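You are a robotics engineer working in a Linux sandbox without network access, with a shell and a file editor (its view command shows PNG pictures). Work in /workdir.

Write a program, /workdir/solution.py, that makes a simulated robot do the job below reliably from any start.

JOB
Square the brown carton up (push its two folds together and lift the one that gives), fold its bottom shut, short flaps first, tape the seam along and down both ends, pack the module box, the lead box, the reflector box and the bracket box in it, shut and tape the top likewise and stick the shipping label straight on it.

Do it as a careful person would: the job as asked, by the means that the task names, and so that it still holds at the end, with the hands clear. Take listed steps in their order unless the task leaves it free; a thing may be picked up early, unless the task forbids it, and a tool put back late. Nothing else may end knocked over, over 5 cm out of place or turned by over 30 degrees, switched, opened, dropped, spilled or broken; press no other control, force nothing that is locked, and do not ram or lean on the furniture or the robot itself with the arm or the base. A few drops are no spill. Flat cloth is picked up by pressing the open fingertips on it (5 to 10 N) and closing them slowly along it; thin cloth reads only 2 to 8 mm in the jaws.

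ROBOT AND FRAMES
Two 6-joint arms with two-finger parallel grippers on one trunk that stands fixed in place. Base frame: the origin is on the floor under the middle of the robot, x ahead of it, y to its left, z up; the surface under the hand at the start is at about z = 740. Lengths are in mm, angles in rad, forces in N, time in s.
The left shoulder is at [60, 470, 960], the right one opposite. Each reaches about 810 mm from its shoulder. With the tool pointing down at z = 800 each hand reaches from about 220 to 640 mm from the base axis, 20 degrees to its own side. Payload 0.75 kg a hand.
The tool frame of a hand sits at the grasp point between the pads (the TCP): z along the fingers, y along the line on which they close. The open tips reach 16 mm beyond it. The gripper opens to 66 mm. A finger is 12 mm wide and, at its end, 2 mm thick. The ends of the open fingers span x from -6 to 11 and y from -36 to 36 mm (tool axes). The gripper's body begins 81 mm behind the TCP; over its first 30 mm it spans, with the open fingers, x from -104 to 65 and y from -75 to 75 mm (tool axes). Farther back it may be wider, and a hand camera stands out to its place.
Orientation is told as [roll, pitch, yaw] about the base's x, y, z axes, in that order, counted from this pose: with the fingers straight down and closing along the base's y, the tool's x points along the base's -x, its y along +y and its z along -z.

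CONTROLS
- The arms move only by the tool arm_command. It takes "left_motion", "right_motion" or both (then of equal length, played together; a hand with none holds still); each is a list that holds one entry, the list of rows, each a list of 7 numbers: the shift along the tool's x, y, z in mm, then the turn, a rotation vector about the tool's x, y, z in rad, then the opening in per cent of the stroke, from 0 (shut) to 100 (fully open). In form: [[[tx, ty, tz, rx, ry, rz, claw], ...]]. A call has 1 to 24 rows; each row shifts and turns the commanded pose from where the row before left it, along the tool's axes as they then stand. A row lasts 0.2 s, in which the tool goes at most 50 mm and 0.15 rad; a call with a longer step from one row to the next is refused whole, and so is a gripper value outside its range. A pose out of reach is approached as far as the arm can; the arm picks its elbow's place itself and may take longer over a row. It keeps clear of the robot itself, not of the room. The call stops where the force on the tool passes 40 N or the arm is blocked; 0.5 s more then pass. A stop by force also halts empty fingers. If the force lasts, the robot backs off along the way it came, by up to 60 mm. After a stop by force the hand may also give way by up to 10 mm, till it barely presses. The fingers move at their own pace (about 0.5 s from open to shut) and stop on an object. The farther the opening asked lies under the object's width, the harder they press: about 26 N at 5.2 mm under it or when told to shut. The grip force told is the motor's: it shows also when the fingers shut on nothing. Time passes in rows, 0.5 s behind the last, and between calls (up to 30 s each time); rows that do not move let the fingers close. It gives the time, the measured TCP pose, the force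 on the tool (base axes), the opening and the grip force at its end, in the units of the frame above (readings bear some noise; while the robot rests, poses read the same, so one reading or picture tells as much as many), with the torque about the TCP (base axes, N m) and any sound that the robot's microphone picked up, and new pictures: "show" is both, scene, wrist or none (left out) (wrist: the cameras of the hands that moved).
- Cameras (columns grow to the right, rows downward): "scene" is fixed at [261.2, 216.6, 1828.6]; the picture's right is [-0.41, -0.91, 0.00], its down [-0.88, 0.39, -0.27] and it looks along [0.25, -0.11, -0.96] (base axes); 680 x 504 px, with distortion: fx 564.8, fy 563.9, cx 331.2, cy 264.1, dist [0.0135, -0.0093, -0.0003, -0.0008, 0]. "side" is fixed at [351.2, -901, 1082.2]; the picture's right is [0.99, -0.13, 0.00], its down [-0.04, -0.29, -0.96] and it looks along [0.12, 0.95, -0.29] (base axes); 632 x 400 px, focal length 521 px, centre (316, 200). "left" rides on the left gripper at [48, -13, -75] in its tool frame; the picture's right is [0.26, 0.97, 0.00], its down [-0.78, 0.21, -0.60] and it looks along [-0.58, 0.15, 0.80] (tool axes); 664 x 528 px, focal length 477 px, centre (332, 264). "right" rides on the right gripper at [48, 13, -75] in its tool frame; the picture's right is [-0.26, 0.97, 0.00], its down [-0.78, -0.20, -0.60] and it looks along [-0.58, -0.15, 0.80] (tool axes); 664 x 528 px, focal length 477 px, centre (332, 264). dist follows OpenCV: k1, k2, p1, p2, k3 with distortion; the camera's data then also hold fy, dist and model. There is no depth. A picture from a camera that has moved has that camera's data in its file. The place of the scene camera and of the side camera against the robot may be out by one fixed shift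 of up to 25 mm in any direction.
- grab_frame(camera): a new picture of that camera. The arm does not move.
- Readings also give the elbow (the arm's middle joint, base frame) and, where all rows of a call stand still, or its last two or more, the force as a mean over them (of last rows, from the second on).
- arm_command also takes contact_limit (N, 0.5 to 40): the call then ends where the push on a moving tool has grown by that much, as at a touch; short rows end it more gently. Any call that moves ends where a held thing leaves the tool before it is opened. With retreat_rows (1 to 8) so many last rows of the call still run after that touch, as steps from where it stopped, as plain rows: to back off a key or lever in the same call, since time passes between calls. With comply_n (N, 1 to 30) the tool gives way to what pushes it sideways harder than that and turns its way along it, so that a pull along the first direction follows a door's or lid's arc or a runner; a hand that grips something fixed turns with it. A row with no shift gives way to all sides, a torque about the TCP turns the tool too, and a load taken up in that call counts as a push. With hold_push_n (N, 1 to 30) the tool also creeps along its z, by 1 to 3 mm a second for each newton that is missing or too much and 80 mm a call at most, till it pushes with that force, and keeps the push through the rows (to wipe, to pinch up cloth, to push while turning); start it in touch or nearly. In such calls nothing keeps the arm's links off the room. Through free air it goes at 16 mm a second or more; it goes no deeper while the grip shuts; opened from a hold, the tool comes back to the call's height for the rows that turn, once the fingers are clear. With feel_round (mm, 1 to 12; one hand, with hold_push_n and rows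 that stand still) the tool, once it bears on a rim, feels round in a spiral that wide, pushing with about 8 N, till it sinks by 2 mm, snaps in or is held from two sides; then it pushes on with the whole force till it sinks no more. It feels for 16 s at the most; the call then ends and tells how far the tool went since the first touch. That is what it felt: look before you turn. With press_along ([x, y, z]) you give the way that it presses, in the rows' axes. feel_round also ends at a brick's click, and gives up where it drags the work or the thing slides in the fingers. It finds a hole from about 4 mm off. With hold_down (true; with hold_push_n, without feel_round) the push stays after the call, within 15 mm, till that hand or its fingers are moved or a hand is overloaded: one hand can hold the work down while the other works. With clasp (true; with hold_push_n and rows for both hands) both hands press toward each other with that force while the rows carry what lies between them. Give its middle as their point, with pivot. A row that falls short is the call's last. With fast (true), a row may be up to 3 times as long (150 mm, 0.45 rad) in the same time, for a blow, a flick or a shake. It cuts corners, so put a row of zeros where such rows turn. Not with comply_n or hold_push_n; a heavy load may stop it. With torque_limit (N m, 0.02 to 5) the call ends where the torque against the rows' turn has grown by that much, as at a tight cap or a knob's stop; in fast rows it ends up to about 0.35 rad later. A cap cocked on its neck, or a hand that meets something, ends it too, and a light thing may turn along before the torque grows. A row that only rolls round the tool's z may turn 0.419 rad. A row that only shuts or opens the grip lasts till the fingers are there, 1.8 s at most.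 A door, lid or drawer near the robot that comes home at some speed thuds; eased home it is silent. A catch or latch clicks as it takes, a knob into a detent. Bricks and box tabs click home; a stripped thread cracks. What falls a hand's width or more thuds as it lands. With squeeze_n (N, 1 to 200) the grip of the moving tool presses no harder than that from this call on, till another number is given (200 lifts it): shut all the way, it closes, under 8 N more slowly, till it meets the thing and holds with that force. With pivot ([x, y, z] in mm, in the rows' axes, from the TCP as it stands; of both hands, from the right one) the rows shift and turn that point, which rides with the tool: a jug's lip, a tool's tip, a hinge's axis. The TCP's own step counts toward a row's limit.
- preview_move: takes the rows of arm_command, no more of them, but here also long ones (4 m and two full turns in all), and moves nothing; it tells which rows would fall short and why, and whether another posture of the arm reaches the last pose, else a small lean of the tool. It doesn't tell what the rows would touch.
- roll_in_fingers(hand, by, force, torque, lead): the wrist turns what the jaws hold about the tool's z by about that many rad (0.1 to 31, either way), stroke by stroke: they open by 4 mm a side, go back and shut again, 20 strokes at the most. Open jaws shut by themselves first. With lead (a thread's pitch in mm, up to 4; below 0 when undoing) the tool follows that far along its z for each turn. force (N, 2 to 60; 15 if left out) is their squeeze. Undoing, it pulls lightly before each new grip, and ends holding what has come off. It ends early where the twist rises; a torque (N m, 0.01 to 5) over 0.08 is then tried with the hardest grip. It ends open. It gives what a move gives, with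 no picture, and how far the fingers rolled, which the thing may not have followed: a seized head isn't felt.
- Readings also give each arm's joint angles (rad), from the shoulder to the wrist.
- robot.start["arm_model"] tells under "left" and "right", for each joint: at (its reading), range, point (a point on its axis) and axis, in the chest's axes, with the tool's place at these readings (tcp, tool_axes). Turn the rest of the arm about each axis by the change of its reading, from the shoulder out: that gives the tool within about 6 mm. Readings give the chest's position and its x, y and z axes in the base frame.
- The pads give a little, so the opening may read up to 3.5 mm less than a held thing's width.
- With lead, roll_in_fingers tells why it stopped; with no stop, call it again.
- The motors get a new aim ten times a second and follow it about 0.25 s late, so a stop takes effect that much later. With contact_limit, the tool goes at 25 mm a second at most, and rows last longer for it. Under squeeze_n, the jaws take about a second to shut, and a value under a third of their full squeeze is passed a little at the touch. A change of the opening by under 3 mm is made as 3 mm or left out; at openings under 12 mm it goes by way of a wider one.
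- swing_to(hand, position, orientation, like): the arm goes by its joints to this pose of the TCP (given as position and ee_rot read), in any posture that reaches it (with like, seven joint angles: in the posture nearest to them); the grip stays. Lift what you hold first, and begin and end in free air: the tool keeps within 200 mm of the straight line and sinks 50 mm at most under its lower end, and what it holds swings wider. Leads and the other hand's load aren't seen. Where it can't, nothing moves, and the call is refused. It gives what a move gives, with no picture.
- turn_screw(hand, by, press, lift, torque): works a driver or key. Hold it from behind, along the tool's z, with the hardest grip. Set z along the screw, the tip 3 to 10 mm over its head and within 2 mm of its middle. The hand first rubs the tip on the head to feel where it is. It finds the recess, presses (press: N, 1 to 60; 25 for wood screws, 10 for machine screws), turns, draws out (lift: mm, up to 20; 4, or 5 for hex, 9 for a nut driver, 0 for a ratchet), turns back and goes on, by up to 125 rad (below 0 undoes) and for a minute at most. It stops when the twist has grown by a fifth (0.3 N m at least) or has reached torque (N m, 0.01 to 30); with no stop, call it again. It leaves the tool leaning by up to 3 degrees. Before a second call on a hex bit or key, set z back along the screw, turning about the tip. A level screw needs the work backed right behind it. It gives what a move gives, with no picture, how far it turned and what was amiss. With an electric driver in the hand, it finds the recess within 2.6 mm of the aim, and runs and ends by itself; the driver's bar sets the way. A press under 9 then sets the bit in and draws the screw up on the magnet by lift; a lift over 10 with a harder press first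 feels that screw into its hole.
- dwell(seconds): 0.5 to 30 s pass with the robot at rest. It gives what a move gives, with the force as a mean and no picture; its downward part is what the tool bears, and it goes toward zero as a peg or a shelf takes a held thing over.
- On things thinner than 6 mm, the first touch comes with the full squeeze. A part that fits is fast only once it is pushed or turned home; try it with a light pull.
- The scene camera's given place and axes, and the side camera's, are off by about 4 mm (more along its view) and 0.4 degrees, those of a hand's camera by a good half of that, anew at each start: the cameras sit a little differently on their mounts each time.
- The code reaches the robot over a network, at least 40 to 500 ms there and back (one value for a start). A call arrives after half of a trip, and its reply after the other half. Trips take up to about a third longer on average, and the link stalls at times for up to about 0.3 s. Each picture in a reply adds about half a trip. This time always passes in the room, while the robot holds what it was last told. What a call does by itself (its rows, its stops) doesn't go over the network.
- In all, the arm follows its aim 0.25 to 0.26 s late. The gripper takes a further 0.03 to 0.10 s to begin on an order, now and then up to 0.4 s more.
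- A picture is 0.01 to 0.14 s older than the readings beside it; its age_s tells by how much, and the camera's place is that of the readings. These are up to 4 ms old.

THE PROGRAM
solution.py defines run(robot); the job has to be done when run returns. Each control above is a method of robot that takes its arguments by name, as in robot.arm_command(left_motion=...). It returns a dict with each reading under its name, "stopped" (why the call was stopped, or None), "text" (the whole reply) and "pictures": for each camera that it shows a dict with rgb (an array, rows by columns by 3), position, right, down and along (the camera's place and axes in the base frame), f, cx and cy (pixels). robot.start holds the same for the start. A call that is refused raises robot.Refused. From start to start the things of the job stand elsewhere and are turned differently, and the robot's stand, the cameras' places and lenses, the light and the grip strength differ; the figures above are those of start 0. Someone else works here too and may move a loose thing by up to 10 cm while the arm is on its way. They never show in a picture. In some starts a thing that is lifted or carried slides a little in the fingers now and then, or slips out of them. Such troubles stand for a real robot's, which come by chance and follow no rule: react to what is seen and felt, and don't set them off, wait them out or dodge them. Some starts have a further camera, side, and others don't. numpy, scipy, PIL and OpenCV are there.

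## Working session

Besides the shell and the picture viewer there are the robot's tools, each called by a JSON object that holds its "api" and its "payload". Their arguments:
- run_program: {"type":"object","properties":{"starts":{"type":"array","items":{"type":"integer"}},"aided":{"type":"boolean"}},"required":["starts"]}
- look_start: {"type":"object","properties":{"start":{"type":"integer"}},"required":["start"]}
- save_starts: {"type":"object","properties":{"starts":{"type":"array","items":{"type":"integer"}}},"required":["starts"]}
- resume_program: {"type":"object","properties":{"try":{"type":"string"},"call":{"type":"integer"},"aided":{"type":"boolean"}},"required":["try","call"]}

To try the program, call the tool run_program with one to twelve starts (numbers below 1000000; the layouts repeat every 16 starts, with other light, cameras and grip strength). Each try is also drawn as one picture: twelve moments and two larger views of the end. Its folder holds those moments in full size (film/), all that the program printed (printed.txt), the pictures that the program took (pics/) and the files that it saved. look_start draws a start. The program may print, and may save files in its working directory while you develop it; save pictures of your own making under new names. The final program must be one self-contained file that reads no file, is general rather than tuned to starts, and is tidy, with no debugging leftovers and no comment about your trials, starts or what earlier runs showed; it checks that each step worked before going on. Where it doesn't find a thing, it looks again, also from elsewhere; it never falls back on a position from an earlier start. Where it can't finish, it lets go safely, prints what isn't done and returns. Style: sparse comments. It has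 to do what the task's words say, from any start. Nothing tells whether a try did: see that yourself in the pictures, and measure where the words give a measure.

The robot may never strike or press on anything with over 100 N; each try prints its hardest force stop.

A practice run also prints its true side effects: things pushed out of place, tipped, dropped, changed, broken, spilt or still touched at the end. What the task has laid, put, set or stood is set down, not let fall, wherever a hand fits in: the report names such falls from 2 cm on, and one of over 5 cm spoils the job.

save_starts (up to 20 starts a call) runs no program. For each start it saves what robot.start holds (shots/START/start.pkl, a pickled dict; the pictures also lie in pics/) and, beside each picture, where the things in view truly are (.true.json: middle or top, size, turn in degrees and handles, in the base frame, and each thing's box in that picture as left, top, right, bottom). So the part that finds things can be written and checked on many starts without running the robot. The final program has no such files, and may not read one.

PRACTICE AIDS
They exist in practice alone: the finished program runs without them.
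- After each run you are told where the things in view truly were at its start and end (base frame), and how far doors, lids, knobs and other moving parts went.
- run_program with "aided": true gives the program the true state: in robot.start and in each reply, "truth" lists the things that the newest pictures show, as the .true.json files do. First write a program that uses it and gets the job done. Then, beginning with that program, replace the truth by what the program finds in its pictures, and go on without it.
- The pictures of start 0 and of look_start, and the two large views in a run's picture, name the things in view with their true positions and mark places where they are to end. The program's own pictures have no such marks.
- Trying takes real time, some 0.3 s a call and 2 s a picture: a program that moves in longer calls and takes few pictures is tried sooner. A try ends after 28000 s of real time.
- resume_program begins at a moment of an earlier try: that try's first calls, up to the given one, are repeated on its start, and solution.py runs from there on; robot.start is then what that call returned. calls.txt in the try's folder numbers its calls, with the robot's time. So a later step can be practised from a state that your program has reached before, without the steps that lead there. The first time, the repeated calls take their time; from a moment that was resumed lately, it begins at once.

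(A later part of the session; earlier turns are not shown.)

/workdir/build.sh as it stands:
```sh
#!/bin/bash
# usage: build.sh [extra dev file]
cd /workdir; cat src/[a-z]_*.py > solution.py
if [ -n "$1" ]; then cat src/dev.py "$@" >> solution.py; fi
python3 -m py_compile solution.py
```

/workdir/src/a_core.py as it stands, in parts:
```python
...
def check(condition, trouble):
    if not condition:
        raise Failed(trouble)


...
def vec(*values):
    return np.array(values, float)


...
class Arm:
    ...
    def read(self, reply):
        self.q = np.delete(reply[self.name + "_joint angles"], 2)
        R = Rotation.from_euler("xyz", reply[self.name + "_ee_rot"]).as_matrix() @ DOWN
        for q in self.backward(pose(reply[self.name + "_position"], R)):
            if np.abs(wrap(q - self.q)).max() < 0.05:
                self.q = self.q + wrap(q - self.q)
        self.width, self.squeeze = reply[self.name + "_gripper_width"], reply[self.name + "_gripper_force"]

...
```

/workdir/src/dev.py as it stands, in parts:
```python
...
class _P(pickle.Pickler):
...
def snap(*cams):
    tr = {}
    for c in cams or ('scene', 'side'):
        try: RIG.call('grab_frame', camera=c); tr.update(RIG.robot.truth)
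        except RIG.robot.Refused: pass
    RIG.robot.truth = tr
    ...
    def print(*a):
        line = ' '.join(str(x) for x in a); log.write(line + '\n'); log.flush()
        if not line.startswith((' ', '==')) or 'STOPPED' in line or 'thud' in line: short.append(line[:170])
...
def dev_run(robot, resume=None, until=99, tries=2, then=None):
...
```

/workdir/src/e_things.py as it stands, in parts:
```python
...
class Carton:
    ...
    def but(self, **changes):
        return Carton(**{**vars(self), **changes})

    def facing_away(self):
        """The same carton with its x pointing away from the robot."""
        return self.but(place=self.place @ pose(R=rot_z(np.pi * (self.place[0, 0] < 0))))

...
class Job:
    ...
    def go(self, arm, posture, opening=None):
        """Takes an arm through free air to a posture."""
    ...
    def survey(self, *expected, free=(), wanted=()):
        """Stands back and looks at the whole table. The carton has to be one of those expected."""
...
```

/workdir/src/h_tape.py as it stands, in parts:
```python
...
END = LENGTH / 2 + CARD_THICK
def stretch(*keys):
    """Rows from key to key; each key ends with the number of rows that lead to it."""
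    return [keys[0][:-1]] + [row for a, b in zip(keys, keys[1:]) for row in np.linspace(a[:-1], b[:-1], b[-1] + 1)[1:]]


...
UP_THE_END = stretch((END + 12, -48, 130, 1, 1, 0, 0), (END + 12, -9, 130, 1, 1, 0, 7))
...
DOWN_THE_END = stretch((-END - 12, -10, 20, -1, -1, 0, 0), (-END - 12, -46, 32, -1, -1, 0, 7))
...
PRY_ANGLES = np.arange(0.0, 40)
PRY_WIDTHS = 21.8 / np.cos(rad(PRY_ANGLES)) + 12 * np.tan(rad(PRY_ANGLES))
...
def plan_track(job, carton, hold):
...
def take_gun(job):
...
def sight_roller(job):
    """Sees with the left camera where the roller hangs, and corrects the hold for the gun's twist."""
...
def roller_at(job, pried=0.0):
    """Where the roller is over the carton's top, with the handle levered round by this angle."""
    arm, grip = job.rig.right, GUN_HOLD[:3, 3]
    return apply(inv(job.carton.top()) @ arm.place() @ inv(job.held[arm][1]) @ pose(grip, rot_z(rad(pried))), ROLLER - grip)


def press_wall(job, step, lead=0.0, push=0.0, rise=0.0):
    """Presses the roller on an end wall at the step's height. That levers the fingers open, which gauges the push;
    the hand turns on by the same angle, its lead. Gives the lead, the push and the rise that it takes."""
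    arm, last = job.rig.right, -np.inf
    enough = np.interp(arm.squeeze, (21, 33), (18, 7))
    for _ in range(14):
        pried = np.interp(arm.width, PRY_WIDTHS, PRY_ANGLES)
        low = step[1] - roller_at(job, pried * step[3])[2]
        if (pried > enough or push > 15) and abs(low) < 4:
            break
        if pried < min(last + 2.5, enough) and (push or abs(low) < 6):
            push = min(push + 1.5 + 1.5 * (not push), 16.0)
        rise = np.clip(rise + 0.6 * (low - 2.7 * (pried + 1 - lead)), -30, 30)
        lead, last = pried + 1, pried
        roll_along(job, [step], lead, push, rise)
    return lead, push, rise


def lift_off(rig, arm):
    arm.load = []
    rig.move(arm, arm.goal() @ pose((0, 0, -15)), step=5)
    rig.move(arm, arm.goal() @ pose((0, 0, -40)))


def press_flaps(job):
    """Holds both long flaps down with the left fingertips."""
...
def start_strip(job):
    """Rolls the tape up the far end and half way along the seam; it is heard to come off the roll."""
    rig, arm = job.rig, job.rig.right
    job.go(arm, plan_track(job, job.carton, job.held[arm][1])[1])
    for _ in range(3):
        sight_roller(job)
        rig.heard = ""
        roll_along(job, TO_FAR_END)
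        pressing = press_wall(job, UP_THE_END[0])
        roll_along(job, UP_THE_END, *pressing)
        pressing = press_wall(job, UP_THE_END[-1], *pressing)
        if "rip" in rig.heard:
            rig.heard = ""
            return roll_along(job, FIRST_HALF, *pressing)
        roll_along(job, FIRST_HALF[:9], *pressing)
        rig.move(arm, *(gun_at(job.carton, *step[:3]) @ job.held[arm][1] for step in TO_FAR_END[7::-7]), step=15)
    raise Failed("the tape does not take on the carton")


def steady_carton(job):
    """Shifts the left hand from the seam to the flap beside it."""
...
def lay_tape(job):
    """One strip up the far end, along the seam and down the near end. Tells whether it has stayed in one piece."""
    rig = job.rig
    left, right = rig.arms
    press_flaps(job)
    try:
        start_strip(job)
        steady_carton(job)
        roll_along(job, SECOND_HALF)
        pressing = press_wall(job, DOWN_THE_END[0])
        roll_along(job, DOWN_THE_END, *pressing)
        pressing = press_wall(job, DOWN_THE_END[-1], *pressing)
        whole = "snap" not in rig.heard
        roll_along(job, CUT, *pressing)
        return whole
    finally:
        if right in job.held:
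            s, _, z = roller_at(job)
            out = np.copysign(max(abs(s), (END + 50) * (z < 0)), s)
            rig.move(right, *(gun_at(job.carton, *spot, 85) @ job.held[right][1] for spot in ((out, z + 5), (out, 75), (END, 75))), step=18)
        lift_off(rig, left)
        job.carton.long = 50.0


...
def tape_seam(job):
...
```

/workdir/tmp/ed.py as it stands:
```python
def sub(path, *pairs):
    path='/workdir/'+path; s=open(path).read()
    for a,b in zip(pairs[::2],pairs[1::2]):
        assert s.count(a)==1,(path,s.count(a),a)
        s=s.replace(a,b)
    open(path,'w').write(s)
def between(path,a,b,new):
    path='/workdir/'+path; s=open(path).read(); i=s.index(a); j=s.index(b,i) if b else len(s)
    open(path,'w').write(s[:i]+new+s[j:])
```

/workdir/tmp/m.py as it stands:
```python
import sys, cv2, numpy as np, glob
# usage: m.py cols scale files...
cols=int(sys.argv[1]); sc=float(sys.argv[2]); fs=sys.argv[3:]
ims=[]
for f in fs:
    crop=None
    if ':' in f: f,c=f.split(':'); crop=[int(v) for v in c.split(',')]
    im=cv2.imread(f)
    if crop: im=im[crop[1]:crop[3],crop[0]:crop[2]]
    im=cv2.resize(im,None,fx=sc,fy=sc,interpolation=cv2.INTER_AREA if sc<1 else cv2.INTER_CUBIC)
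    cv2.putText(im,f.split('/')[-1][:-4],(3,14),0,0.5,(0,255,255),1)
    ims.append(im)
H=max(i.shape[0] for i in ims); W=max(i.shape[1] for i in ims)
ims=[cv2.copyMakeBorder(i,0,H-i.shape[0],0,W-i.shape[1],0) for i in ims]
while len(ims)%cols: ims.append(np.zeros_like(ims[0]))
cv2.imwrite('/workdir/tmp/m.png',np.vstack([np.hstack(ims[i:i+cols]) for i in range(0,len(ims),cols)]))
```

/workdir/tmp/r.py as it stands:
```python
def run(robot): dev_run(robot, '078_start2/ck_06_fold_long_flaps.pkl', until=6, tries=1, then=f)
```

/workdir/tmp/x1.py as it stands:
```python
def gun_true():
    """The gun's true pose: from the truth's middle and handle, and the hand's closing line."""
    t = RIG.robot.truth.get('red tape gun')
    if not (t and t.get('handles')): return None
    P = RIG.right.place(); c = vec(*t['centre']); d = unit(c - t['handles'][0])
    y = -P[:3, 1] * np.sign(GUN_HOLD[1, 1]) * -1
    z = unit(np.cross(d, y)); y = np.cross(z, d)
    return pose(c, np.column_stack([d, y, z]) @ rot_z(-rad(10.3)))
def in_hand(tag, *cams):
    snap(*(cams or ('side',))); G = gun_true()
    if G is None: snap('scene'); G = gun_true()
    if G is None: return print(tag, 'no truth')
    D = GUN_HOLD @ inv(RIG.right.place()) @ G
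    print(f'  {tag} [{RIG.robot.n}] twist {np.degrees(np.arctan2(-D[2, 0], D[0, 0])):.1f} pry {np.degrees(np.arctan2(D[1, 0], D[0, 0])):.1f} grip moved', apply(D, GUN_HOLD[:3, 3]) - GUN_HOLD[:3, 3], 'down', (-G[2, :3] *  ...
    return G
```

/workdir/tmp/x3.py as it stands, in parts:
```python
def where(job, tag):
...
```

View /workdir/runs/099_start2/film.png

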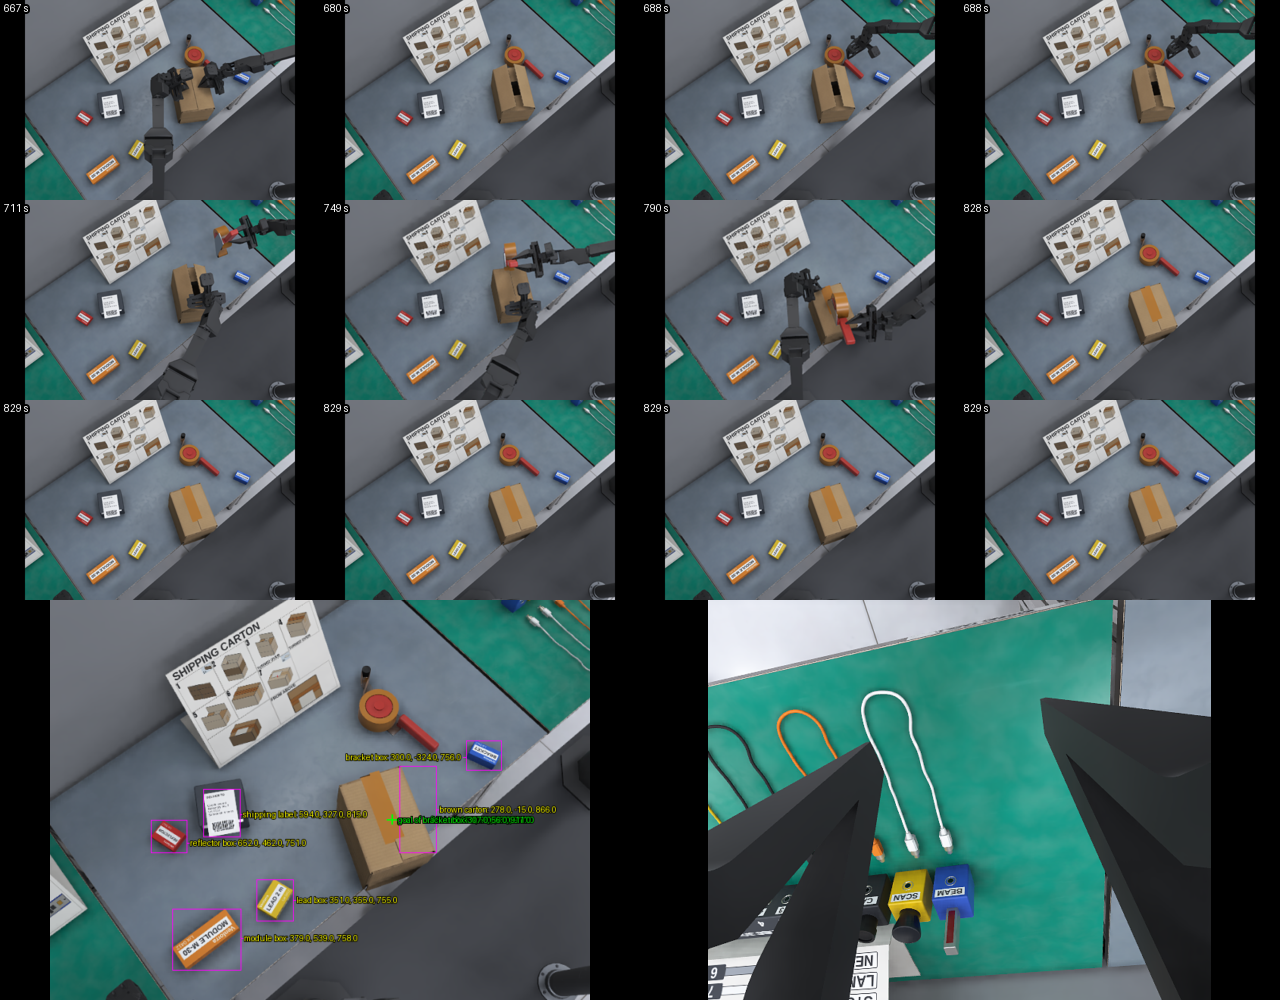

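```bash
cd /workdir && cat > tmp/p.py <<'EOF'
exec(open('tmp/ed.py').read())
between('src/h_tape.py', 'def press_wall(', 'def lift_off(', '''def press_wall(job, step, within, lead=0.0, push=0.0, rise=0.0):
    """Presses the roller on an end wall at the step's height. That levers the fingers open, which gauges the push;
    the hand turns on by the same angle, its lead. Gives the lead, the push and the rise that it takes."""
    arm, last, firm = job.rig.right, -np.inf, False
    enough = np.interp(arm.squeeze, (21, 33), (16, 6))
    for _ in range(14):
        pried = np.interp(arm.width, PRY_WIDTHS, PRY_ANGLES)
        s, _, z = roller_at(job, pried * step[3])
        check(abs(s) > END - 4, "the roller has not met the end of the carton")
        firm, low = firm or pried > enough or push > 13, step[1] - z
        if firm and abs(low) < within:
            break
        if not firm:
            if pried < last + 2.5 and (push or abs(low) < 6):
                push += 1.5 + 1.5 * (not push)
            rise, lead, last = rise - 1.6 * (pried + 1 - lead), pried + 1, pried
        rise = np.clip(rise + 0.6 * low, -30, 30)
        roll_along(job, [step], lead, push, rise)
    return lead, push, rise


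''')
sub('src/h_tape.py', 'press_wall(job, UP_THE_END[0])', 'press_wall(job, UP_THE_END[0], 12)',
 'press_wall(job, UP_THE_END[-1], *pressing)', 'press_wall(job, UP_THE_END[-1], 4, *pressing)',
 'press_wall(job, DOWN_THE_END[0])', 'press_wall(job, DOWN_THE_END[0], 7)',
 'press_wall(job, DOWN_THE_END[-1], *pressing)', 'press_wall(job, DOWN_THE_END[-1], 8, *pressing)')
EOF
python3 tmp/p.py
cat > tmp/x4.py <<'EOF'
_roll = roll_along
def roll_along(job, steps, *p):
    arm = job.rig.right
    n = 9 if len(steps) > 20 else 99
    for k in range(0, len(steps), n):
        part = steps[k:k + n]
        _roll(job, part, *p)
        a = np.interp(arm.width, PRY_WIDTHS, PRY_ANGLES)
        print(f'    {vec(*part[-1][:3]).round().astype(int)} {np.round(p, 1)} pry {a:.1f} at', roller_at(job, a * np.sign(part[-1][0] + 50)).round())
        if len(steps) > 1:
            h = RIG.heard; where(job, ''); RIG.heard = h
def f(job): tape_seam(job); print('OK'); snap('side')
EOF
./build.sh tmp/x1.py tmp/x3.py tmp/x4.py tmp/r.py
```

```text
(no output)
```

{"api": "resume_program", "payload": {"try": "078_start2", "call": 223, "aided": true}}

```text
start 2: the program ran to its end; ended at 807 s after 105 calls; force stops 0; side effects: wp gun is still touched; picture: runs/100_start2/film.png
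truly, at the start (base frame, mm): brown carton middle [434.0, 128.0, 742.0], turned -108.0 degrees; module box middle [379.0, 539.0, 758.0], turned 88.0 degrees; brown carton inside top [391.0, 142.0, 818.0], turned -108.0 degrees; lead box middle [351.0, 355.0, 755.0], turned -70.0 degrees; reflector box middle [652.0, 462.0, 751.0], turned 18.0 degrees; bracket box middle [300.0, -324.0, 756.0], turned 22.0 degrees; shipping label middle [594.0, 327.0, 815.0], turned -119.0 degrees; brown carton back bottom flap middle [304.0, 12.0, 751.0], turned to 0.0 degrees (shut 90.0, open 0.0); brown carton right bottom flap middle [297.0, -23.0, 744.0], turned to -0.0 degrees (shut 90.0, open 0.0); brown carton back wall middle [388.0, -15.0, 751.0], turned to 178.0 degrees (shut 90.0, open 0.0); brown carton front bottom flap middle [349.0, 155.0, 742.0], turned to 0.0 degrees (shut 90.0, open 0.0); brown carton left bottom flap middle [364.0, 187.0, 748.0], turned to 0.0 degrees (shut 90.0, open 0.0); brown carton back top flap middle [473.0, -42.0, 751.0], turned to 0.0 degrees (shut 90.0, open 0.0); brown carton left wall middle [445.0, 162.0, 748.0], turned to 2.0 degrees (shut 90.0, open 0.0); brown carton front top flap middle [519.0, 101.0, 742.0], turned to 0.0 degrees (shut 90.0, open 0.0); brown carton left top flap middle [525.0, 136.0, 748.0], turned to 0.0 degrees (shut 90.0, open 0.0)
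truly, at the end (base frame, mm): brown carton middle [281.0, 32.0, 878.0], turned 3.0 degrees; module box middle [379.0, 539.0, 758.0], turned 88.0 degrees; brown carton inside top [269.0, 109.0, 921.0], turned 3.0 degrees; lead box middle [351.0, 355.0, 755.0], turned -70.0 degrees; reflector box middle [652.0, 462.0, 751.0], turned 18.0 degrees; bracket box middle [300.0, -324.0, 756.0], turned 22.0 degrees; shipping label middle [594.0, 327.0, 815.0], turned -119.0 degrees; brown carton right wall middle [391.0, 114.0, 899.0], turned to 87.4 degrees (shut 90.0, open 0.0); brown carton right bottom flap middle [344.0, 114.0, 938.0], turned to 89.7 degrees (shut 90.0, open 0.0); red tape gun middle [399.0, -17.0, 1089.0], turned 27.0 degrees; brown carton right top flap middle [406.0, 114.0, 815.0], turned to 1.5 degrees (shut 90.0, open 0.0); brown carton front bottom flap middle [270.0, 70.0, 928.0], turned to 89.1 degrees (shut 90.0, open 0.0); brown carton back bottom flap middle [273.0, 148.0, 928.0], turned to 89.2 degrees (shut 90.0, open 0.0); brown carton back wall middle [281.0, 186.0, 878.0], turned to 92.6 degrees (shut 90.0, open 0.0); brown carton left bottom flap middle [200.0, 104.0, 910.0], turned to 89.7 degrees (shut 90.0, open 0.0); brown carton back top flap middle [298.0, 185.0, 790.0], turned to 1.3 degrees (shut 90.0, open 0.0)
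truly, parts that move: brown carton back bottom flap turns from 90 (shut) to 0 (open) degrees: 0 at the start, 0 to 90.3 on the way, 89.2 at the end; brown carton right bottom flap turns from 90 (shut) to 0 (open) degrees: -0 at the start, -0 to 90 on the way, 89.7 at the end; brown carton back wall turns from 90 (shut) to 0 (open) degrees: 178 at the start, 89.7 to 178 on the way, 92.6 at the end; brown carton front bottom flap turns from 90 (shut) to 0 (open) degrees: 0 at the start, 0 to 90.3 on the way, 89.1 at the end; brown carton left bottom flap turns from 90 (shut) to 0 (open) degrees: 0 at the start, 0 to 90.1 on the way, 89.7 at the end; brown carton back top flap turns from 90 (shut) to 0 (open) degrees: 0 at the start, -0.2 to 1.4 on the way, 1.3 at the end; brown carton left wall turns from 90 (shut) to 0 (open) degrees: 2 at the start, 2 to 90.3 on the way, 87.4 at the end; brown carton front top flap turns from 90 (shut) to 0 (open) degrees: 0 at the start, 0 to 0 on the way, 0 at the end
 pry 24.4 at [-154.    5.  -41.]
   [298] pry 23.1 true roller [101.   4.  96.] by readings [ 63. -38.  21.] w 29.4 F [5.2, 8.8, 1.2]
    [-125  -10   20] [ 0.   0.  18.4] pry 24.4 at [-160.    3.  -36.]
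    [-125  -10   20] [ 0.  0. 30.] pry 22.8 at [-157.    2.  -27.]
    [-125  -10   20] [ 0.  0. 30.] pry 22.8 at [-157.    2.  -27.]
    [-125  -10   20] [ 0.  0. 30.] pry 22.3 at [-157.    2.  -25.]
    [-125  -10   20] [ 0.  0. 30.] pry 22.3 at [-157.    2.  -25.]
    [-125  -10   20] [ 0.  0. 30.] pry 22.3 at [-157.    2.  -24.]
    [-125  -10   20] [ 0.  0. 30.] pry 21.9 at [-156.    2.  -23.]
    [-125  -10   20] [ 0.  0. 30.] pry 21.9 at [-157.    2.  -23.]
    [-125  -10   20] [ 0.  0. 30.] pry 21.9 at [-157.    3.  -22.]
    [-125  -10   20] [ 0.  0. 30.] pry 21.9 at [-157.    3.  -22.]
    [-125  -10   20] [ 0.  0. 30.] pry 21.4 at [-156.    3.  -20.]
    [-125  -10   20] [ 0.  0. 30.] pry 21.4 at [-156.    3.  -20.]
    [-125  -10   20] [ 0.  0. 30.] pry 21.4 at [-156.    3.  -20.]
    [-125  -10   20] [ 0.  0. 30.] pry 21.4 at [-156.    3.  -19.]
    [-125  -46   32] [ 0.  0. 30.] pry 23.3 at [-156.    6.  -38.]
   [314] pry 22.6 true roller [111.   9.  76.] by readings [ 61. -41.  12.] w 28.9 F [6.4, 10.7, -0.8]
    [-125  -46   32] [ 0.   0.  25.2] pry 24.2 at [-157.    6.  -44.]
    [-133  -42   37] [ 0.   0.  25.2] pry 29.6 at [-179.   10.  -64.]
   [317] pry 26.1 true roller [117.  12.  63.] by readings [ 58. -40. -10.] w 31.9 F [9.4, 9.6, 0.6]
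    [-149   12   66] [ 0.   0.  25.2] pry 29.2 at [-215.    6.   19.]
   [319] pry 25.8 true roller [122.  10.  58.] by readings [ 36. -42.  26.] w 31.7 F [4.7, 2.4, -4.6]
    [-198   50   85] [ 0.   0.  25.2] pry 34.3 at [-258.    9.   84.]
   [321] pry 28.4 true roller [122.  16.  64.] by readings [ 21. -32.  57.] w 34.6 F [7.5, -3.2, -3.6]
   #322 arm_command: right hand out of reach, approached as far as the arm can: row 11 (row 11: the arm can't take that pose from this posture; short by 14.0 mm and 0.052 rad)
   #324 swing_to REFUSED it found no way there; nothing moved
   #325 arm_command: right hand out of reach, approached as far as the arm can: row 1 (row 1: the arm can't take that pose from this posture; short by 20.0 mm and 0.017 rad)
GAVE UP Failed('the right arm has come to another posture') ['tape_seam:2381', 'put_back:1183', 'go:1197', 'travel:651', 'glide:622']
== ck_failed: call 325 t 806 cpu 2
end [327] | true [281. 109. 878.] az 3 axis [ 19   0 -98] th 87 bb=89 fb=89 lb=90 rb=90
```

```bash
cd /workdir && head -60 runs/100_start2/printed.txt | cut -c1-170
```

```text
  survey [230] [385. -16.] az -31 177 th 90 short 88 long 70 | true [([338.0, -79.0, 866.0], -30.0, 90)]
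  glance [235] | true [379. -14. 866.] az -30 axis [   0    0 -100] th 88 bb=53 fb=53 lb=88 rb=88
  glance [248] | true [379. -14. 866.] az -30 axis [   0    0 -100] th 88 bb=53 fb=53 lb=88 rb=88
    [127 -48 130] [] pry 0.5 at [128.  -1. -44.]
   [254] pry 0.4 true roller [131.  -3. -47.] by readings [133.   1. -43.] w 21.9 F [8.7, 2.7, -4.9]
    [125 -48 130] [ 1.5  0.  -4.8] pry 0.5 at [123.  -1. -50.]
    [125 -48 130] [ 1.5  3.  -3.7] pry 0.5 at [123.  -1. -51.]
    [125 -48 130] [ 1.5  4.5 -1.8] pry 0.9 at [122.  -2. -52.]
    [125 -48 130] [1.9 6.  0.1] pry 2.7 at [123.  -1. -55.]
    [125 -48 130] [3.7 7.5 1.6] pry 6.1 at [125.  -0. -57.]
    [125 -48 130] [7.1 7.5 1.5] pry 8.7 at [123.   1. -53.]
    [125 -48 130] [9.7 7.5 0. ] pry 10.9 at [123.   1. -53.]
    [125 -48 130] [11.9  9.  -0.4] pry 14.1 at [126.   1. -56.]
    [125 -48 130] [15.1  9.  -1.1] pry 16.8 at [125.   1. -57.]
   #264 arm_command: heard: rip
    [125  -9 130] [15.1  9.  -1.1] pry 17.4 at [125.  -1. -26.]
   [265] pry 18.1 true roller [127.  -2. -33.] by readings [100.  -1.  20.] w 26.6 F [3.0, -2.4, -10.5]
    [125  -9 130] [15.1  9.   9. ] pry 17.4 at [125.  -2. -16.]
   #267 arm_command: heard: rip
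    [125  -9 130] [15.1  9.  13. ] pry 17.9 at [126.  -1. -12.]
    [128  -6 128] [15.1  9.  13. ] pry 6.1 at [139.  -2. -26.]
   [269] pry 6.6 true roller [140.   3. -35.] by readings [131.  -0. -12.] w 23.2 F [11.1, 1.7, -8.0]
    [113  23 100] [15.1  9.  13. ] pry 0.5 at [114.  -0.  18.]
   [271] pry 1.7 true roller [120.   9.   7.] by readings [119.   1.  18.] w 21.9 F [11.4, 4.5, -4.6]
   #272 arm_command: heard: rip
    [82 11 93] [15.1  9.  13. ] pry 6.1 at [118. -10. -14.]
   [273] pry 7.3 true roller [127.  -1. -26.] by readings [105.  -9. -12.] w 23.2 F [10.7, 1.8, -2.7]
   #274 arm_command: heard: rip
    [25 11 90] [15.1  9.  13. ] pry 20.3 at [119. -13. -12.]
   [275] pry 20.5 true roller [128.  -2. -25.] by readings [ 61. -10. -18.] w 27.7 F [15.4, 5.0, -6.5]
    [ 0 11 88] [15.1  9.  13. ] pry 27.4 at [123. -13.   0.]
   [277] pry 25.6 true roller [130.  -1. -15.] by readings [ 44. -11. -17.] w 30.8 F [17.0, 2.5, -5.0]
    [-56  11  87] [] pry 12.9 at [-74. -10. -11.]
   [290] pry 14.2 true roller [144.  13. -35.] by readings [ 96. -44. -18.] w 25.1 F [12.0, 6.7, -6.8]
   #291 arm_command: heard: snap
    [-103   11   86] [] pry 22.3 at [-144.   -5.    4.]
   [292] pry 22.1 true roller [145.   5. -22.] by readings [ 68. -44. -12.] w 28.5 F [2.5, -12.1, -2.6]
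    [-118   20   73] [] pry 22.3 at [-175.    2.   26.]
   [294] pry 21.8 true roller [133.   1.  30.] by readings [ 57. -44.  23.] w 28.5 F [0.1, -10.8, -3.7]
    [-136   13   34] [] pry 20.3 at [-164.    5.   -9.]
   [296] pry 20.7 true roller [110.   5.  85.] by readings [ 57. -39.  32.] w 27.7 F [6.0, -12.7, 1.8]
    [-127  -10   20] [] pry 24.4 at [-154.    5.  -41.]
   [298] pry 23.1 true roller [101.   4.  96.] by readings [ 63. -38.  21.] w 29.4 F [5.2, 8.8, 1.2]
    [-125  -10   20] [ 0.   0.  18.4] pry 24.4 at [-160.    3.  -36.]
    [-125  -10   20] [ 0.  0. 30.] pry 22.8 at [-157.    2.  -27.]
    [-125  -10   20] [ 0.  0. 30.] pry 22.8 at [-157.    2.  -27.]
    [-125  -10   20] [ 0.  0. 30.] pry 22.3 at [-157.    2.  -25.]
    [-125  -10   20] [ 0.  0. 30.] pry 22.3 at [-157.    2.  -25.]
    [-125  -10   20] [ 0.  0. 30.] pry 22.3 at [-157.    2.  -24.]
    [-125  -10   20] [ 0.  0. 30.] pry 21.9 at [-156.    2.  -23.]
    [-125  -10   20] [ 0.  0. 30.] pry 21.9 at [-157.    2.  -23.]
    [-125  -10   20] [ 0.  0. 30.] pry 21.9 at [-157.    3.  -22.]
    [-125  -10   20] [ 0.  0. 30.] pry 21.9 at [-157.    3.  -22.]
    [-125  -10   20] [ 0.  0. 30.] pry 21.4 at [-156.    3.  -20.]
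    [-125  -10   20] [ 0.  0. 30.] pry 21.4 at [-156.    3.  -20.]
    [-125  -10   20] [ 0.  0. 30.] pry 21.4 at [-156.    3.  -20.]
    [-125  -10   20] [ 0.  0. 30.] pry 21.4 at [-156.    3.  -19.]
    [-125  -46   32] [ 0.  0. 30.] pry 23.3 at [-156.    6.  -38.]
   [314] pry 22.6 true roller [111.   9.  76.] by readings [ 61. -41.  12.] w 28.9 F [6.4, 10.7, -0.8]
    [-125  -46   32] [ 0.   0.  25.2] pry 24.2 at [-157.    6.  -44.]
```

```bash
cd /workdir && cat > tmp/x5.py <<'EOF'
def f(job):
    rig = job.rig; left, right = rig.arms
    job.survey(job.carton.but(long=50.0), free=('long',)); job.carton = job.carton.facing_away()
    take_gun(job); press_flaps(job)
    job.go(right, plan_track(job, job.carton, job.held[right][1])[1]); sight_roller(job)
    def lay(a, b):
        roll_along(job, stretch((a, 30, 88, 0, 0, 0, 0), (a, 13, 88, 0, 0, 0, 4), (a, 11, 88, 0, 0, 10, 4), (a, 11, 88, 0, 0, 10, 2))); where(job, f'down {a}')
        roll_along(job, stretch((a, 11, 88, 0, 0, 10, 0), (b, 11, 88, 0, 0, 10, 3))); where(job, f'laid {b}')
        roll_along(job, stretch((b, 11, 88, 0, 0, 10, 0), (b, 13, 88, 0, 0, 0, 2), (b, 30, 88, 0, 0, 0, 3)))
    def hop(a, b): roll_along(job, stretch((a, 30, 88, 0, 0, 0, 0), (b, 30, 88, 0, 0, 0, 8))); print('  hop', a, b)
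    hop(END + 36, 105); lay(105, 85); hop(85, 50); lay(50, 30); snap('left')
    steady_carton(job)
    hop(30, -20); lay(-20, -40); hop(-40, -100); lay(-100, -108); hop(-108, -150); snap('scene', 'side')
    roll_along(job, stretch((-150, 30, 88, 0, 0, 0, 0), (-190, 60, 88, 0, 0, 0, 8))); snap('scene')
EOF
cat > tmp/r.py <<'EOF'
def run(robot): dev_run(robot, '061_start13/ck_06_fold_long_flaps.pkl', until=6, tries=1, then=f)
EOF
./build.sh tmp/x1.py tmp/x3.py tmp/x5.py tmp/r.py
```

```text
(no output)
```

{"api": "resume_program", "payload": {"try": "061_start13", "call": 253, "aided": true}}

```text
start 13: the program ran to its end; ended at 792 s after 69 calls; force stops 0; side effects: wp carton back bottom is still touched; wp gun is still touched; picture: runs/101_start13/film.png
truly, at the start (base frame, mm): brown carton middle [425.0, 55.0, 742.0], turned -90.0 degrees; module box middle [305.0, 272.0, 758.0], turned -105.0 degrees; brown carton inside top [380.0, 55.0, 818.0], turned -90.0 degrees; lead box middle [445.0, 244.0, 755.0], turned 174.0 degrees; reflector box middle [401.0, 463.0, 751.0], turned 10.0 degrees; bracket box middle [419.0, -461.0, 756.0], turned 79.0 degrees; shipping label middle [555.0, 270.0, 815.0], turned -90.0 degrees; brown carton back bottom flap middle [336.0, -95.0, 751.0], turned to 0.0 degrees (shut 90.0, open 0.0); brown carton front bottom flap middle [336.0, 55.0, 742.0], turned to 0.0 degrees (shut 90.0, open 0.0); brown carton right bottom flap middle [340.0, -130.0, 744.0], turned to -0.0 degrees (shut 90.0, open 0.0); brown carton left bottom flap middle [340.0, 90.0, 748.0], turned to 0.0 degrees (shut 90.0, open 0.0); label feeder middle [581.0, 270.0, 777.0], turned -90.0 degrees; brown carton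 back wall middle [425.0, -95.0, 751.0], turned to 178.0 degrees (shut 90.0, open 0.0); brown carton right wall middle [425.0, -130.0, 744.0], turned to 2.0 degrees (shut 90.0, open 0.0); brown carton left wall middle [425.0, 90.0, 748.0], turned to 2.0 degrees (shut 90.0, open 0.0); brown carton back top flap middle [514.0, -95.0, 751.0], turned to 0.0 degrees (shut 90.0, open 0.0)
truly, at the end (base frame, mm): brown carton middle [351.0, -74.0, 866.0], turned -37.0 degrees; module box middle [305.0, 272.0, 758.0], turned -105.0 degrees; brown carton inside top [397.0, -13.0, 911.0], turned -37.0 degrees; lead box middle [442.0, 315.0, 755.0], turned 178.0 degrees; reflector box middle [401.0, 463.0, 751.0], turned 10.0 degrees; bracket box middle [419.0, -461.0, 756.0], turned 79.0 degrees; shipping label middle [555.0, 270.0, 815.0], turned -90.0 degrees; brown carton back bottom flap middle [425.0, 14.0, 917.0], turned to 90.3 degrees (shut 90.0, open 0.0); red tape gun middle [286.0, 71.0, 1128.0], turned -63.0 degrees; brown carton back wall middle [448.0, 45.0, 866.0], turned to 92.0 degrees (shut 90.0, open 0.0); brown carton left bottom flap middle [340.0, 29.0, 913.0], turned to 90.0 degrees (shut 90.0, open 0.0); brown carton right bottom flap middle [459.0, -59.0, 913.0], turned to 90.0 degrees (shut 90.0, open 0.0); brown carton front bottom flap middle [374.0, -44.0, 917.0], turned to 90.2 degrees (shut 90.0, open 0.0); brown carton left wall middle [310.0, 53.0, 866.0], turned to 88.0 degrees (shut 90.0, open 0.0); brown carton right wall middle [488.0, -83.0, 866.0], turned to 88.0 degrees (shut 90.0, open 0.0); brown carton back top flap middle [448.0, 44.0, 778.0], turned to 0.4 degrees (shut 90.0, open 0.0)
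truly, parts that move: brown carton back bottom flap turns from 90 (shut) to 0 (open) degrees: 0 at the start, 0 to 90.3 on the way, 90.3 at the end; brown carton front bottom flap turns from 90 (shut) to 0 (open) degrees: 0 at the start, 0 to 90.3 on the way, 90.2 at the end; brown carton right bottom flap turns from 90 (shut) to 0 (open) degrees: -0 at the start, -0 to 90.2 on the way, 90 at the end; brown carton left bottom flap turns from 90 (shut) to 0 (open) degrees: 0 at the start, 0 to 90.2 on the way, 90 at the end; brown carton back wall turns from 90 (shut) to 0 (open) degrees: 178 at the start, 91.5 to 178 on the way, 92 at the end; brown carton right wall turns from 90 (shut) to 0 (open) degrees: 2 at the start, 2 to 88.5 on the way, 88 at the end; brown carton left wall turns from 90 (shut) to 0 (open) degrees: 2 at the start, 2 to 88.5 on the way, 88 at the end; brown carton back top flap turns from 90 (shut) to 0 (open) degrees: 0 at the start, 0 to 1.7 on the way, 0.4 at the end
  survey [260] [401. -13.] az -38 177 th 92 short 88 long 56 | true [([352.0, -74.0, 866.0], -38.0, 90)]
  glance [265] | true [400. -14. 866.] az -38 axis [   0    0 -100] th 88 bb=53 fb=53 lb=88 rb=88
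  glance [278] | true [400. -14. 866.] az -38 axis [   0    0 -100] th 88 bb=53 fb=53 lb=88 rb=88
  hop 149.4 105
   #285 arm_command: heard: rip
  down 105 [286] pry 0.6 true roller [108.  -1.  10.] by readings [103.   2.   6.] w 21.8 F [1.7, 1.3, 7.9]
  laid 85 [288] pry 0.5 true roller [91. -2. 10.] by readings [88.  0.  6.] w 21.8 F [7.7, 4.7, 1.7]
  hop 85 50
   #291 arm_command: heard: rip
  down 50 [292] pry 0.3 true roller [52. -0. 10.] by readings [49.  2.  6.] w 21.8 F [0.8, 2.0, 7.9]
  laid 30 [294] pry 0.1 true roller [35. -5. 11.] by readings [33. -2.  6.] w 21.8 F [7.0, 5.0, 2.4]
  hop 30 -20
   #307 arm_command: heard: snap, rip
  down -20 [308] pry 0.1 true roller [-20.  -3.  11.] by readings [-22.   0.   6.] w 21.8 F [1.2, 0.7, 8.5]
   #309 arm_command: heard: rip
  laid -40 [310] pry -0.3 true roller [-36.  -1.  12.] by readings [-37.   1.   6.] w 21.8 F [-3.0, -7.2, 2.3]
  hop -40 -100
   #313 arm_command: heard: snap, rip
  down -100 [314] pry 0.1 true roller [-99.  -2.  11.] by readings [-102.    0.    6.] w 21.8 F [2.2, -0.5, 8.2]
  laid -108 [316] pry -0.0 true roller [-102.   -2.   11.] by readings [-104.   -0.    6.] w 21.8 F [-1.3, -7.4, 4.4]
  hop -108 -150
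   #321 arm_command: heard: snap
```

```bash
cd /workdir && ls runs/101_start13/pics | tail -8; python3 tmp/m.py 2 1.5 $(ls runs/101_start13/pics/*scene.png | tail -1):250,130,520,330 $(ls runs/101_start13/pics/*left.png | tail -1):130,50,530,350; grep -n "snap" runs/09[5-8]*/printed.txt | head -20
```

```text
363_scene.json
363_scene.png
366_scene.json
366_scene.png
367_side.json
367_side.png
369_scene.json
369_scene.png
runs/096_start13/printed.txt:19:   #309 arm_command: heard: snap
runs/096_start13/printed.txt:20:  [-125.  -10.   22.  -22.   -6.    0.] [310] pry -0.9 true roller [-87.   0.  49.] by readings [-85.   5.  53.] w 21.8 F [-1.0, 11.8, -8.2] heard: snap
runs/097_start13/printed.txt:40:   #358 arm_command: heard: snap
runs/098_start13/printed.txt:41:   #327 arm_command: heard: snap
```

View /workdir/tmp/m.png

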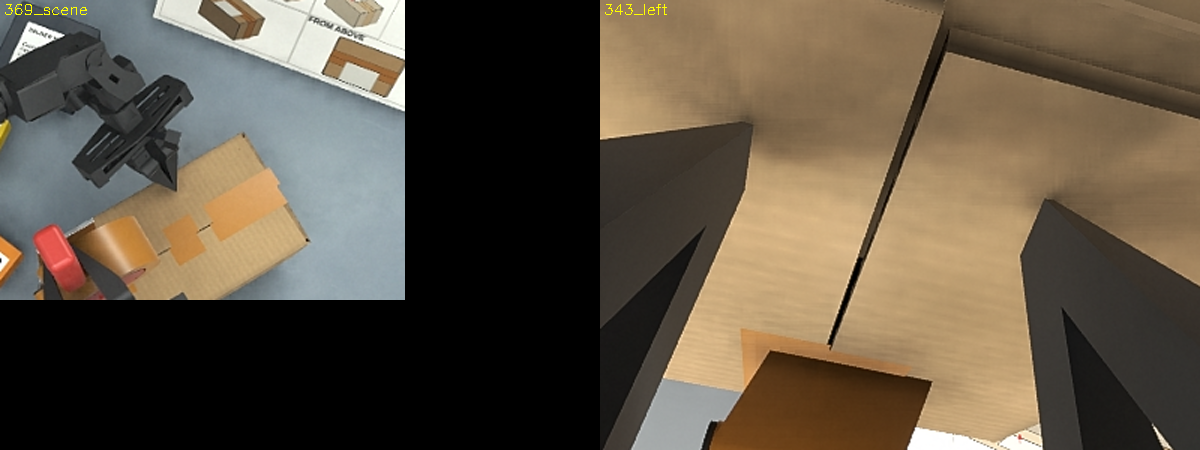

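```bash
cd /workdir && cut -c1-150 runs/097_start13/printed.txt | sed -n '4,44p'; cut -c1-150 runs/096_start13/printed.txt | sed -n '4,24p'
```

```text
  [127. -48. 130.] [] est 0.0 [285] pry 0.3 true roller [136.   6. -35.] by readings [129.   6. -39.] w 21.8 F [9.1, 2.6, -5.4]
  [125. -48. 130.] [1.5 1.5] est 0.0 [287] pry -0.2 true roller [127.   6. -29.] by readings [120.   6. -34.] w 21.8 F [7.8, 1.9, -6.4]
  [125. -48. 130.] [1.5 2.5] est 0.0 [289] pry 0.2 true roller [126.   6. -31.] by readings [119.   6. -34.] w 21.8 F [6.6, 1.2, -5.9]
  [125. -48. 130.] [1.5 3.5] est 0.0 [291] pry 0.3 true roller [126.   4. -31.] by readings [119.   5. -34.] w 21.8 F [8.7, 0.8, -4.8]
  [125. -48. 130.] [1.5 4.5] est 0.0 [293] pry 0.6 true roller [127.   4. -33.] by readings [119.   5. -35.] w 21.8 F [7.3, -0.5, -5.5]
  [125. -48. 130.] [1.5 5.5] est 0.0 [295] pry 0.9 true roller [127.   5. -34.] by readings [119.   5. -35.] w 21.8 F [11.7, 0.8, -5.6]
   #296 arm_command: heard: rip
  [125. -48. 130.] [1.5 6.5] est 0.0 [297] pry 0.4 true roller [126.   6. -32.] by readings [118.   5. -35.] w 21.8 F [8.4, -1.0, -4.9]
  [125. -48. 130.] [1.5 7.5] est 0.0 [299] pry 0.6 true roller [126.   5. -34.] by readings [118.   4. -36.] w 21.8 F [8.2, -2.8, -6.9]
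  [125. -48. 130.] [1.5 8.5] est 0.0 [301] pry 1.5 true roller [127.   3. -35.] by readings [117.   6. -35.] w 21.8 F [9.0, -4.0, -5.8]
  [125. -48. 130.] [1.5 9.5] est 0.9 [303] pry 1.1 true roller [125.   5. -34.] by readings [117.   5. -35.] w 22.0 F [9.2, -3.3, -6.4]
  [125. -48. 130.] [ 2.4 10.5] est 2.7 [305] pry 3.1 true roller [126.   6. -37.] by readings [114.   5. -33.] w 22.4 F [5.7, -5.2, -3.6]
  [125. -48. 130.] [ 4.2 11.5] est 4.0 [307] pry 5.1 true roller [127.   5. -38.] by readings [110.   6. -29.] w 22.7 F [-1.5, -6.8, -0.6]
   #308 arm_command: heard: rip
  [125. -48. 130.] [ 5.5 12.5] est 6.1 [309] pry 6.9 true roller [127.   5. -47.] by readings [107.   5. -33.] w 23.2 F [-4.3, -7.3, -0.6]
  [125. -48. 130.] [ 7.6 13.5] est 7.2 [311] pry 8.3 true roller [126.   4. -50.] by readings [105.   5. -31.] w 23.5 F [-3.4, -8.7, -1.5]
  [125. -48. 130.] [ 8.7 14.5] est 8.7 [313] pry 9.9 true roller [127.   7. -50.] by readings [102.   5. -27.] w 23.9 F [-2.3, -9.1, -2.6]
   #314 arm_command: heard: rip
  [125.  -7. 130.] [ 8.7 14.5] est 10.9 [315] pry 11.7 true roller [126.  11. -18.] by readings [99.  4.  9.] w 24.5 F [5.7, -6.2, -10.2]
   #317 arm_command: heard: rip, rip, rip
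   #328 arm_command: heard: rip, rip, rip
  [-127.   -8.   20.] [] est 0.0 [330] pry -0.4 true roller [-127.   -0.  -11.] by readings [-125.    0.  -11.] w 21.8 F [-1.8, 12.4, -7.2]
  [-125.   -8.   20.] [1.5 1.5] est 0.0 [332] pry -0.4 true roller [-125.   -1.  -11.] by readings [-123.   -0.  -11.] w 21.8 F [-2.2, 14.6, -8.5]
  [-125.   -8.   20.] [1.5 2.5] est 0.0 [334] pry -0.6 true roller [-125.   -2.  -11.] by readings [-123.    0.  -10.] w 21.8 F [-4.3, 13.6, -8.4]
  [-125.   -8.   20.] [1.5 3.5] est 0.0 [336] pry -0.6 true roller [-125.   -3.  -10.] by readings [-122.   -1.  -10.] w 21.8 F [-4.2, 14.5, -9.3]
  [-125.   -8.   20.] [1.5 4.5] est 0.9 [338] pry -1.3 true roller [-125.   -1.  -11.] by readings [-121.    0.   -8.] w 22.0 F [-3.0, 14.4, -8.7]
  [-125.   -8.   20.] [2.4 5.5] est 2.3 [340] pry -2.8 true roller [-124.   -4.  -13.] by readings [-119.   -1.   -6.] w 22.3 F [-4.4, 11.1, -5.6]
  [-125.   -8.   20.] [3.8 6.5] est 3.2 [342] pry -3.8 true roller [-125.   -4.  -12.] by readings [-116.    0.   -2.] w 22.5 F [-4.0, 5.8, -4.6]
  [-125.   -8.   20.] [4.7 7.5] est 4.4 [344] pry -5.3 true roller [-125.   -2.  -13.] by readings [-114.    1.    1.] w 22.8 F [-5.8, 3.9, -3.4]
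  [-125.   -8.   20.] [5.9 8.5] est 6.1 [346] pry -6.5 true roller [-124.   -5.  -13.] by readings [-112.    1.    5.] w 23.2 F [-5.4, -0.7, -1.7]
  [-125.   -8.   20.] [7.6 9.5] est 8.0 [348] pry -8.8 true roller [-125.   -6.  -14.] by readings [-109.    0.   10.] w 23.7 F [-5.6, -5.5, -1.9]
  [-125.   -8.   20.] [ 9.5 10.5] est 9.8 [350] pry -10.1 true roller [-125.   -5.  -13.] by readings [-106.    0.   14.] w 24.2 F [-6.6, -3.7, -2.3]
  [-125.   -8.   20.] [11.3 11.5] est 11.9 [352] pry -12.3 true roller [-125.   -4.  -14.] by readings [-103.   -0.   19.] w 24.8 F [-5.6, -4.1, -1.7]
  [-125.   -8.   20.] [13.4 12.5] est 13.5 [354] pry -13.8 true roller [-125.   -6.  -13.] by readings [-101.    0.   24.] w 25.3 F [-6.5, -3.9, -1.6]
   #355 arm_command: heard: rip
  [-125.  -46.   32.] [15.  12.5] est 16.5 [356] pry -16.7 true roller [-126.   -8.  -51.] by readings [-89.  -0. -11.] w 26.3 F [-7.4, 16.7, -7.1]
   #358 arm_command: heard: snap
GAVE UP Failed('the right arm finds no free way') ['tape_seam:2367', 'put_back:1183', 'go:1197', 'travel:640', 'check:22']
== ck_failed: call 361 t 816 cpu 3
end [363] | true [400. -15. 866.] az -37 axis [   0    0 -100] th 88 bb=90 fb=90 lb=90 rb=90
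  glance [276] | true [400. -14. 866.] az -38 axis [   0    0 -100] th 88 bb=53 fb=53 lb=88 rb=88
   #281 arm_command: heard: rip
   #282 arm_command: heard: rip
   #284 arm_command: heard: rip, rip, rip
   #295 arm_command: heard: rip, rip, rip
== ck_06_mid: call 295 t 769 cpu 2
  mid [296] pry -0.6 true roller [-90.   2.  11.] by readings [-90.   4.   9.] w 21.8 F [-0.8, -6.6, 6.9] heard: rip, rip, rip
   #297 arm_command: heard: rip
  [-113.   11.   86.    0.    0.    8.] [298] pry -0.9 true roller [-121.   -2.    4.] by readings [-120.    1.    2.] w 21.8 F [-4.6, -3.2, -1.4] hea
  [-125.   22.   60.    0.    0.    0.] [300] pry -0.6 true roller [-127.   -0.   24.] by readings [-126.    2.   23.] w 21.8 F [-1.0, -10.3, -4.6] 
  [-136.    0.   22.    0.    0.    0.] [302] pry -0.5 true roller [-137.   -0.   -1.] by readings [-136.    2.    0.] w 21.8 F [1.0, -10.7, -2.8] 
  [-127.   -4.   20.    0.    0.    0.] [304] pry -0.1 true roller [-127.   -1.   -7.] by readings [-126.    3.   -7.] w 21.8 F [-2.2, 12.1, -7.0] 
   #305 arm_command: heard: rip
  [-125.   -4.   20.   -5.   -4.    0.] [306] pry -0.9 true roller [-112.   -1.   11.] by readings [-111.    4.   14.] w 21.8 F [0.2, 11.1, -6.7] hear
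  [-125.   -4.   20.  -15.   -5.    0.] [308] pry -1.0 true roller [-97.  -2.  37.] by readings [-96.   4.  41.] w 21.8 F [0.4, -4.1, -1.5] 
   #309 arm_command: heard: snap
  [-125.  -10.   22.  -22.   -6.    0.] [310] pry -0.9 true roller [-87.   0.  49.] by readings [-85.   5.  53.] w 21.8 F [-1.0, 11.8, -8.2] heard: sn
  [-125.  -28.   28.  -22.   -6.    0.] [312] pry -1.0 true roller [-82.  -1.  28.] by readings [-80.   4.  32.] w 21.8 F [-1.0, 13.4, -7.6] 
  [-125.  -40.   32.  -22.   -6.    0.] [314] pry -0.6 true roller [-77.  -3.  16.] by readings [-75.   4.  17.] w 21.8 F [-1.4, 12.1, -8.7] 
```

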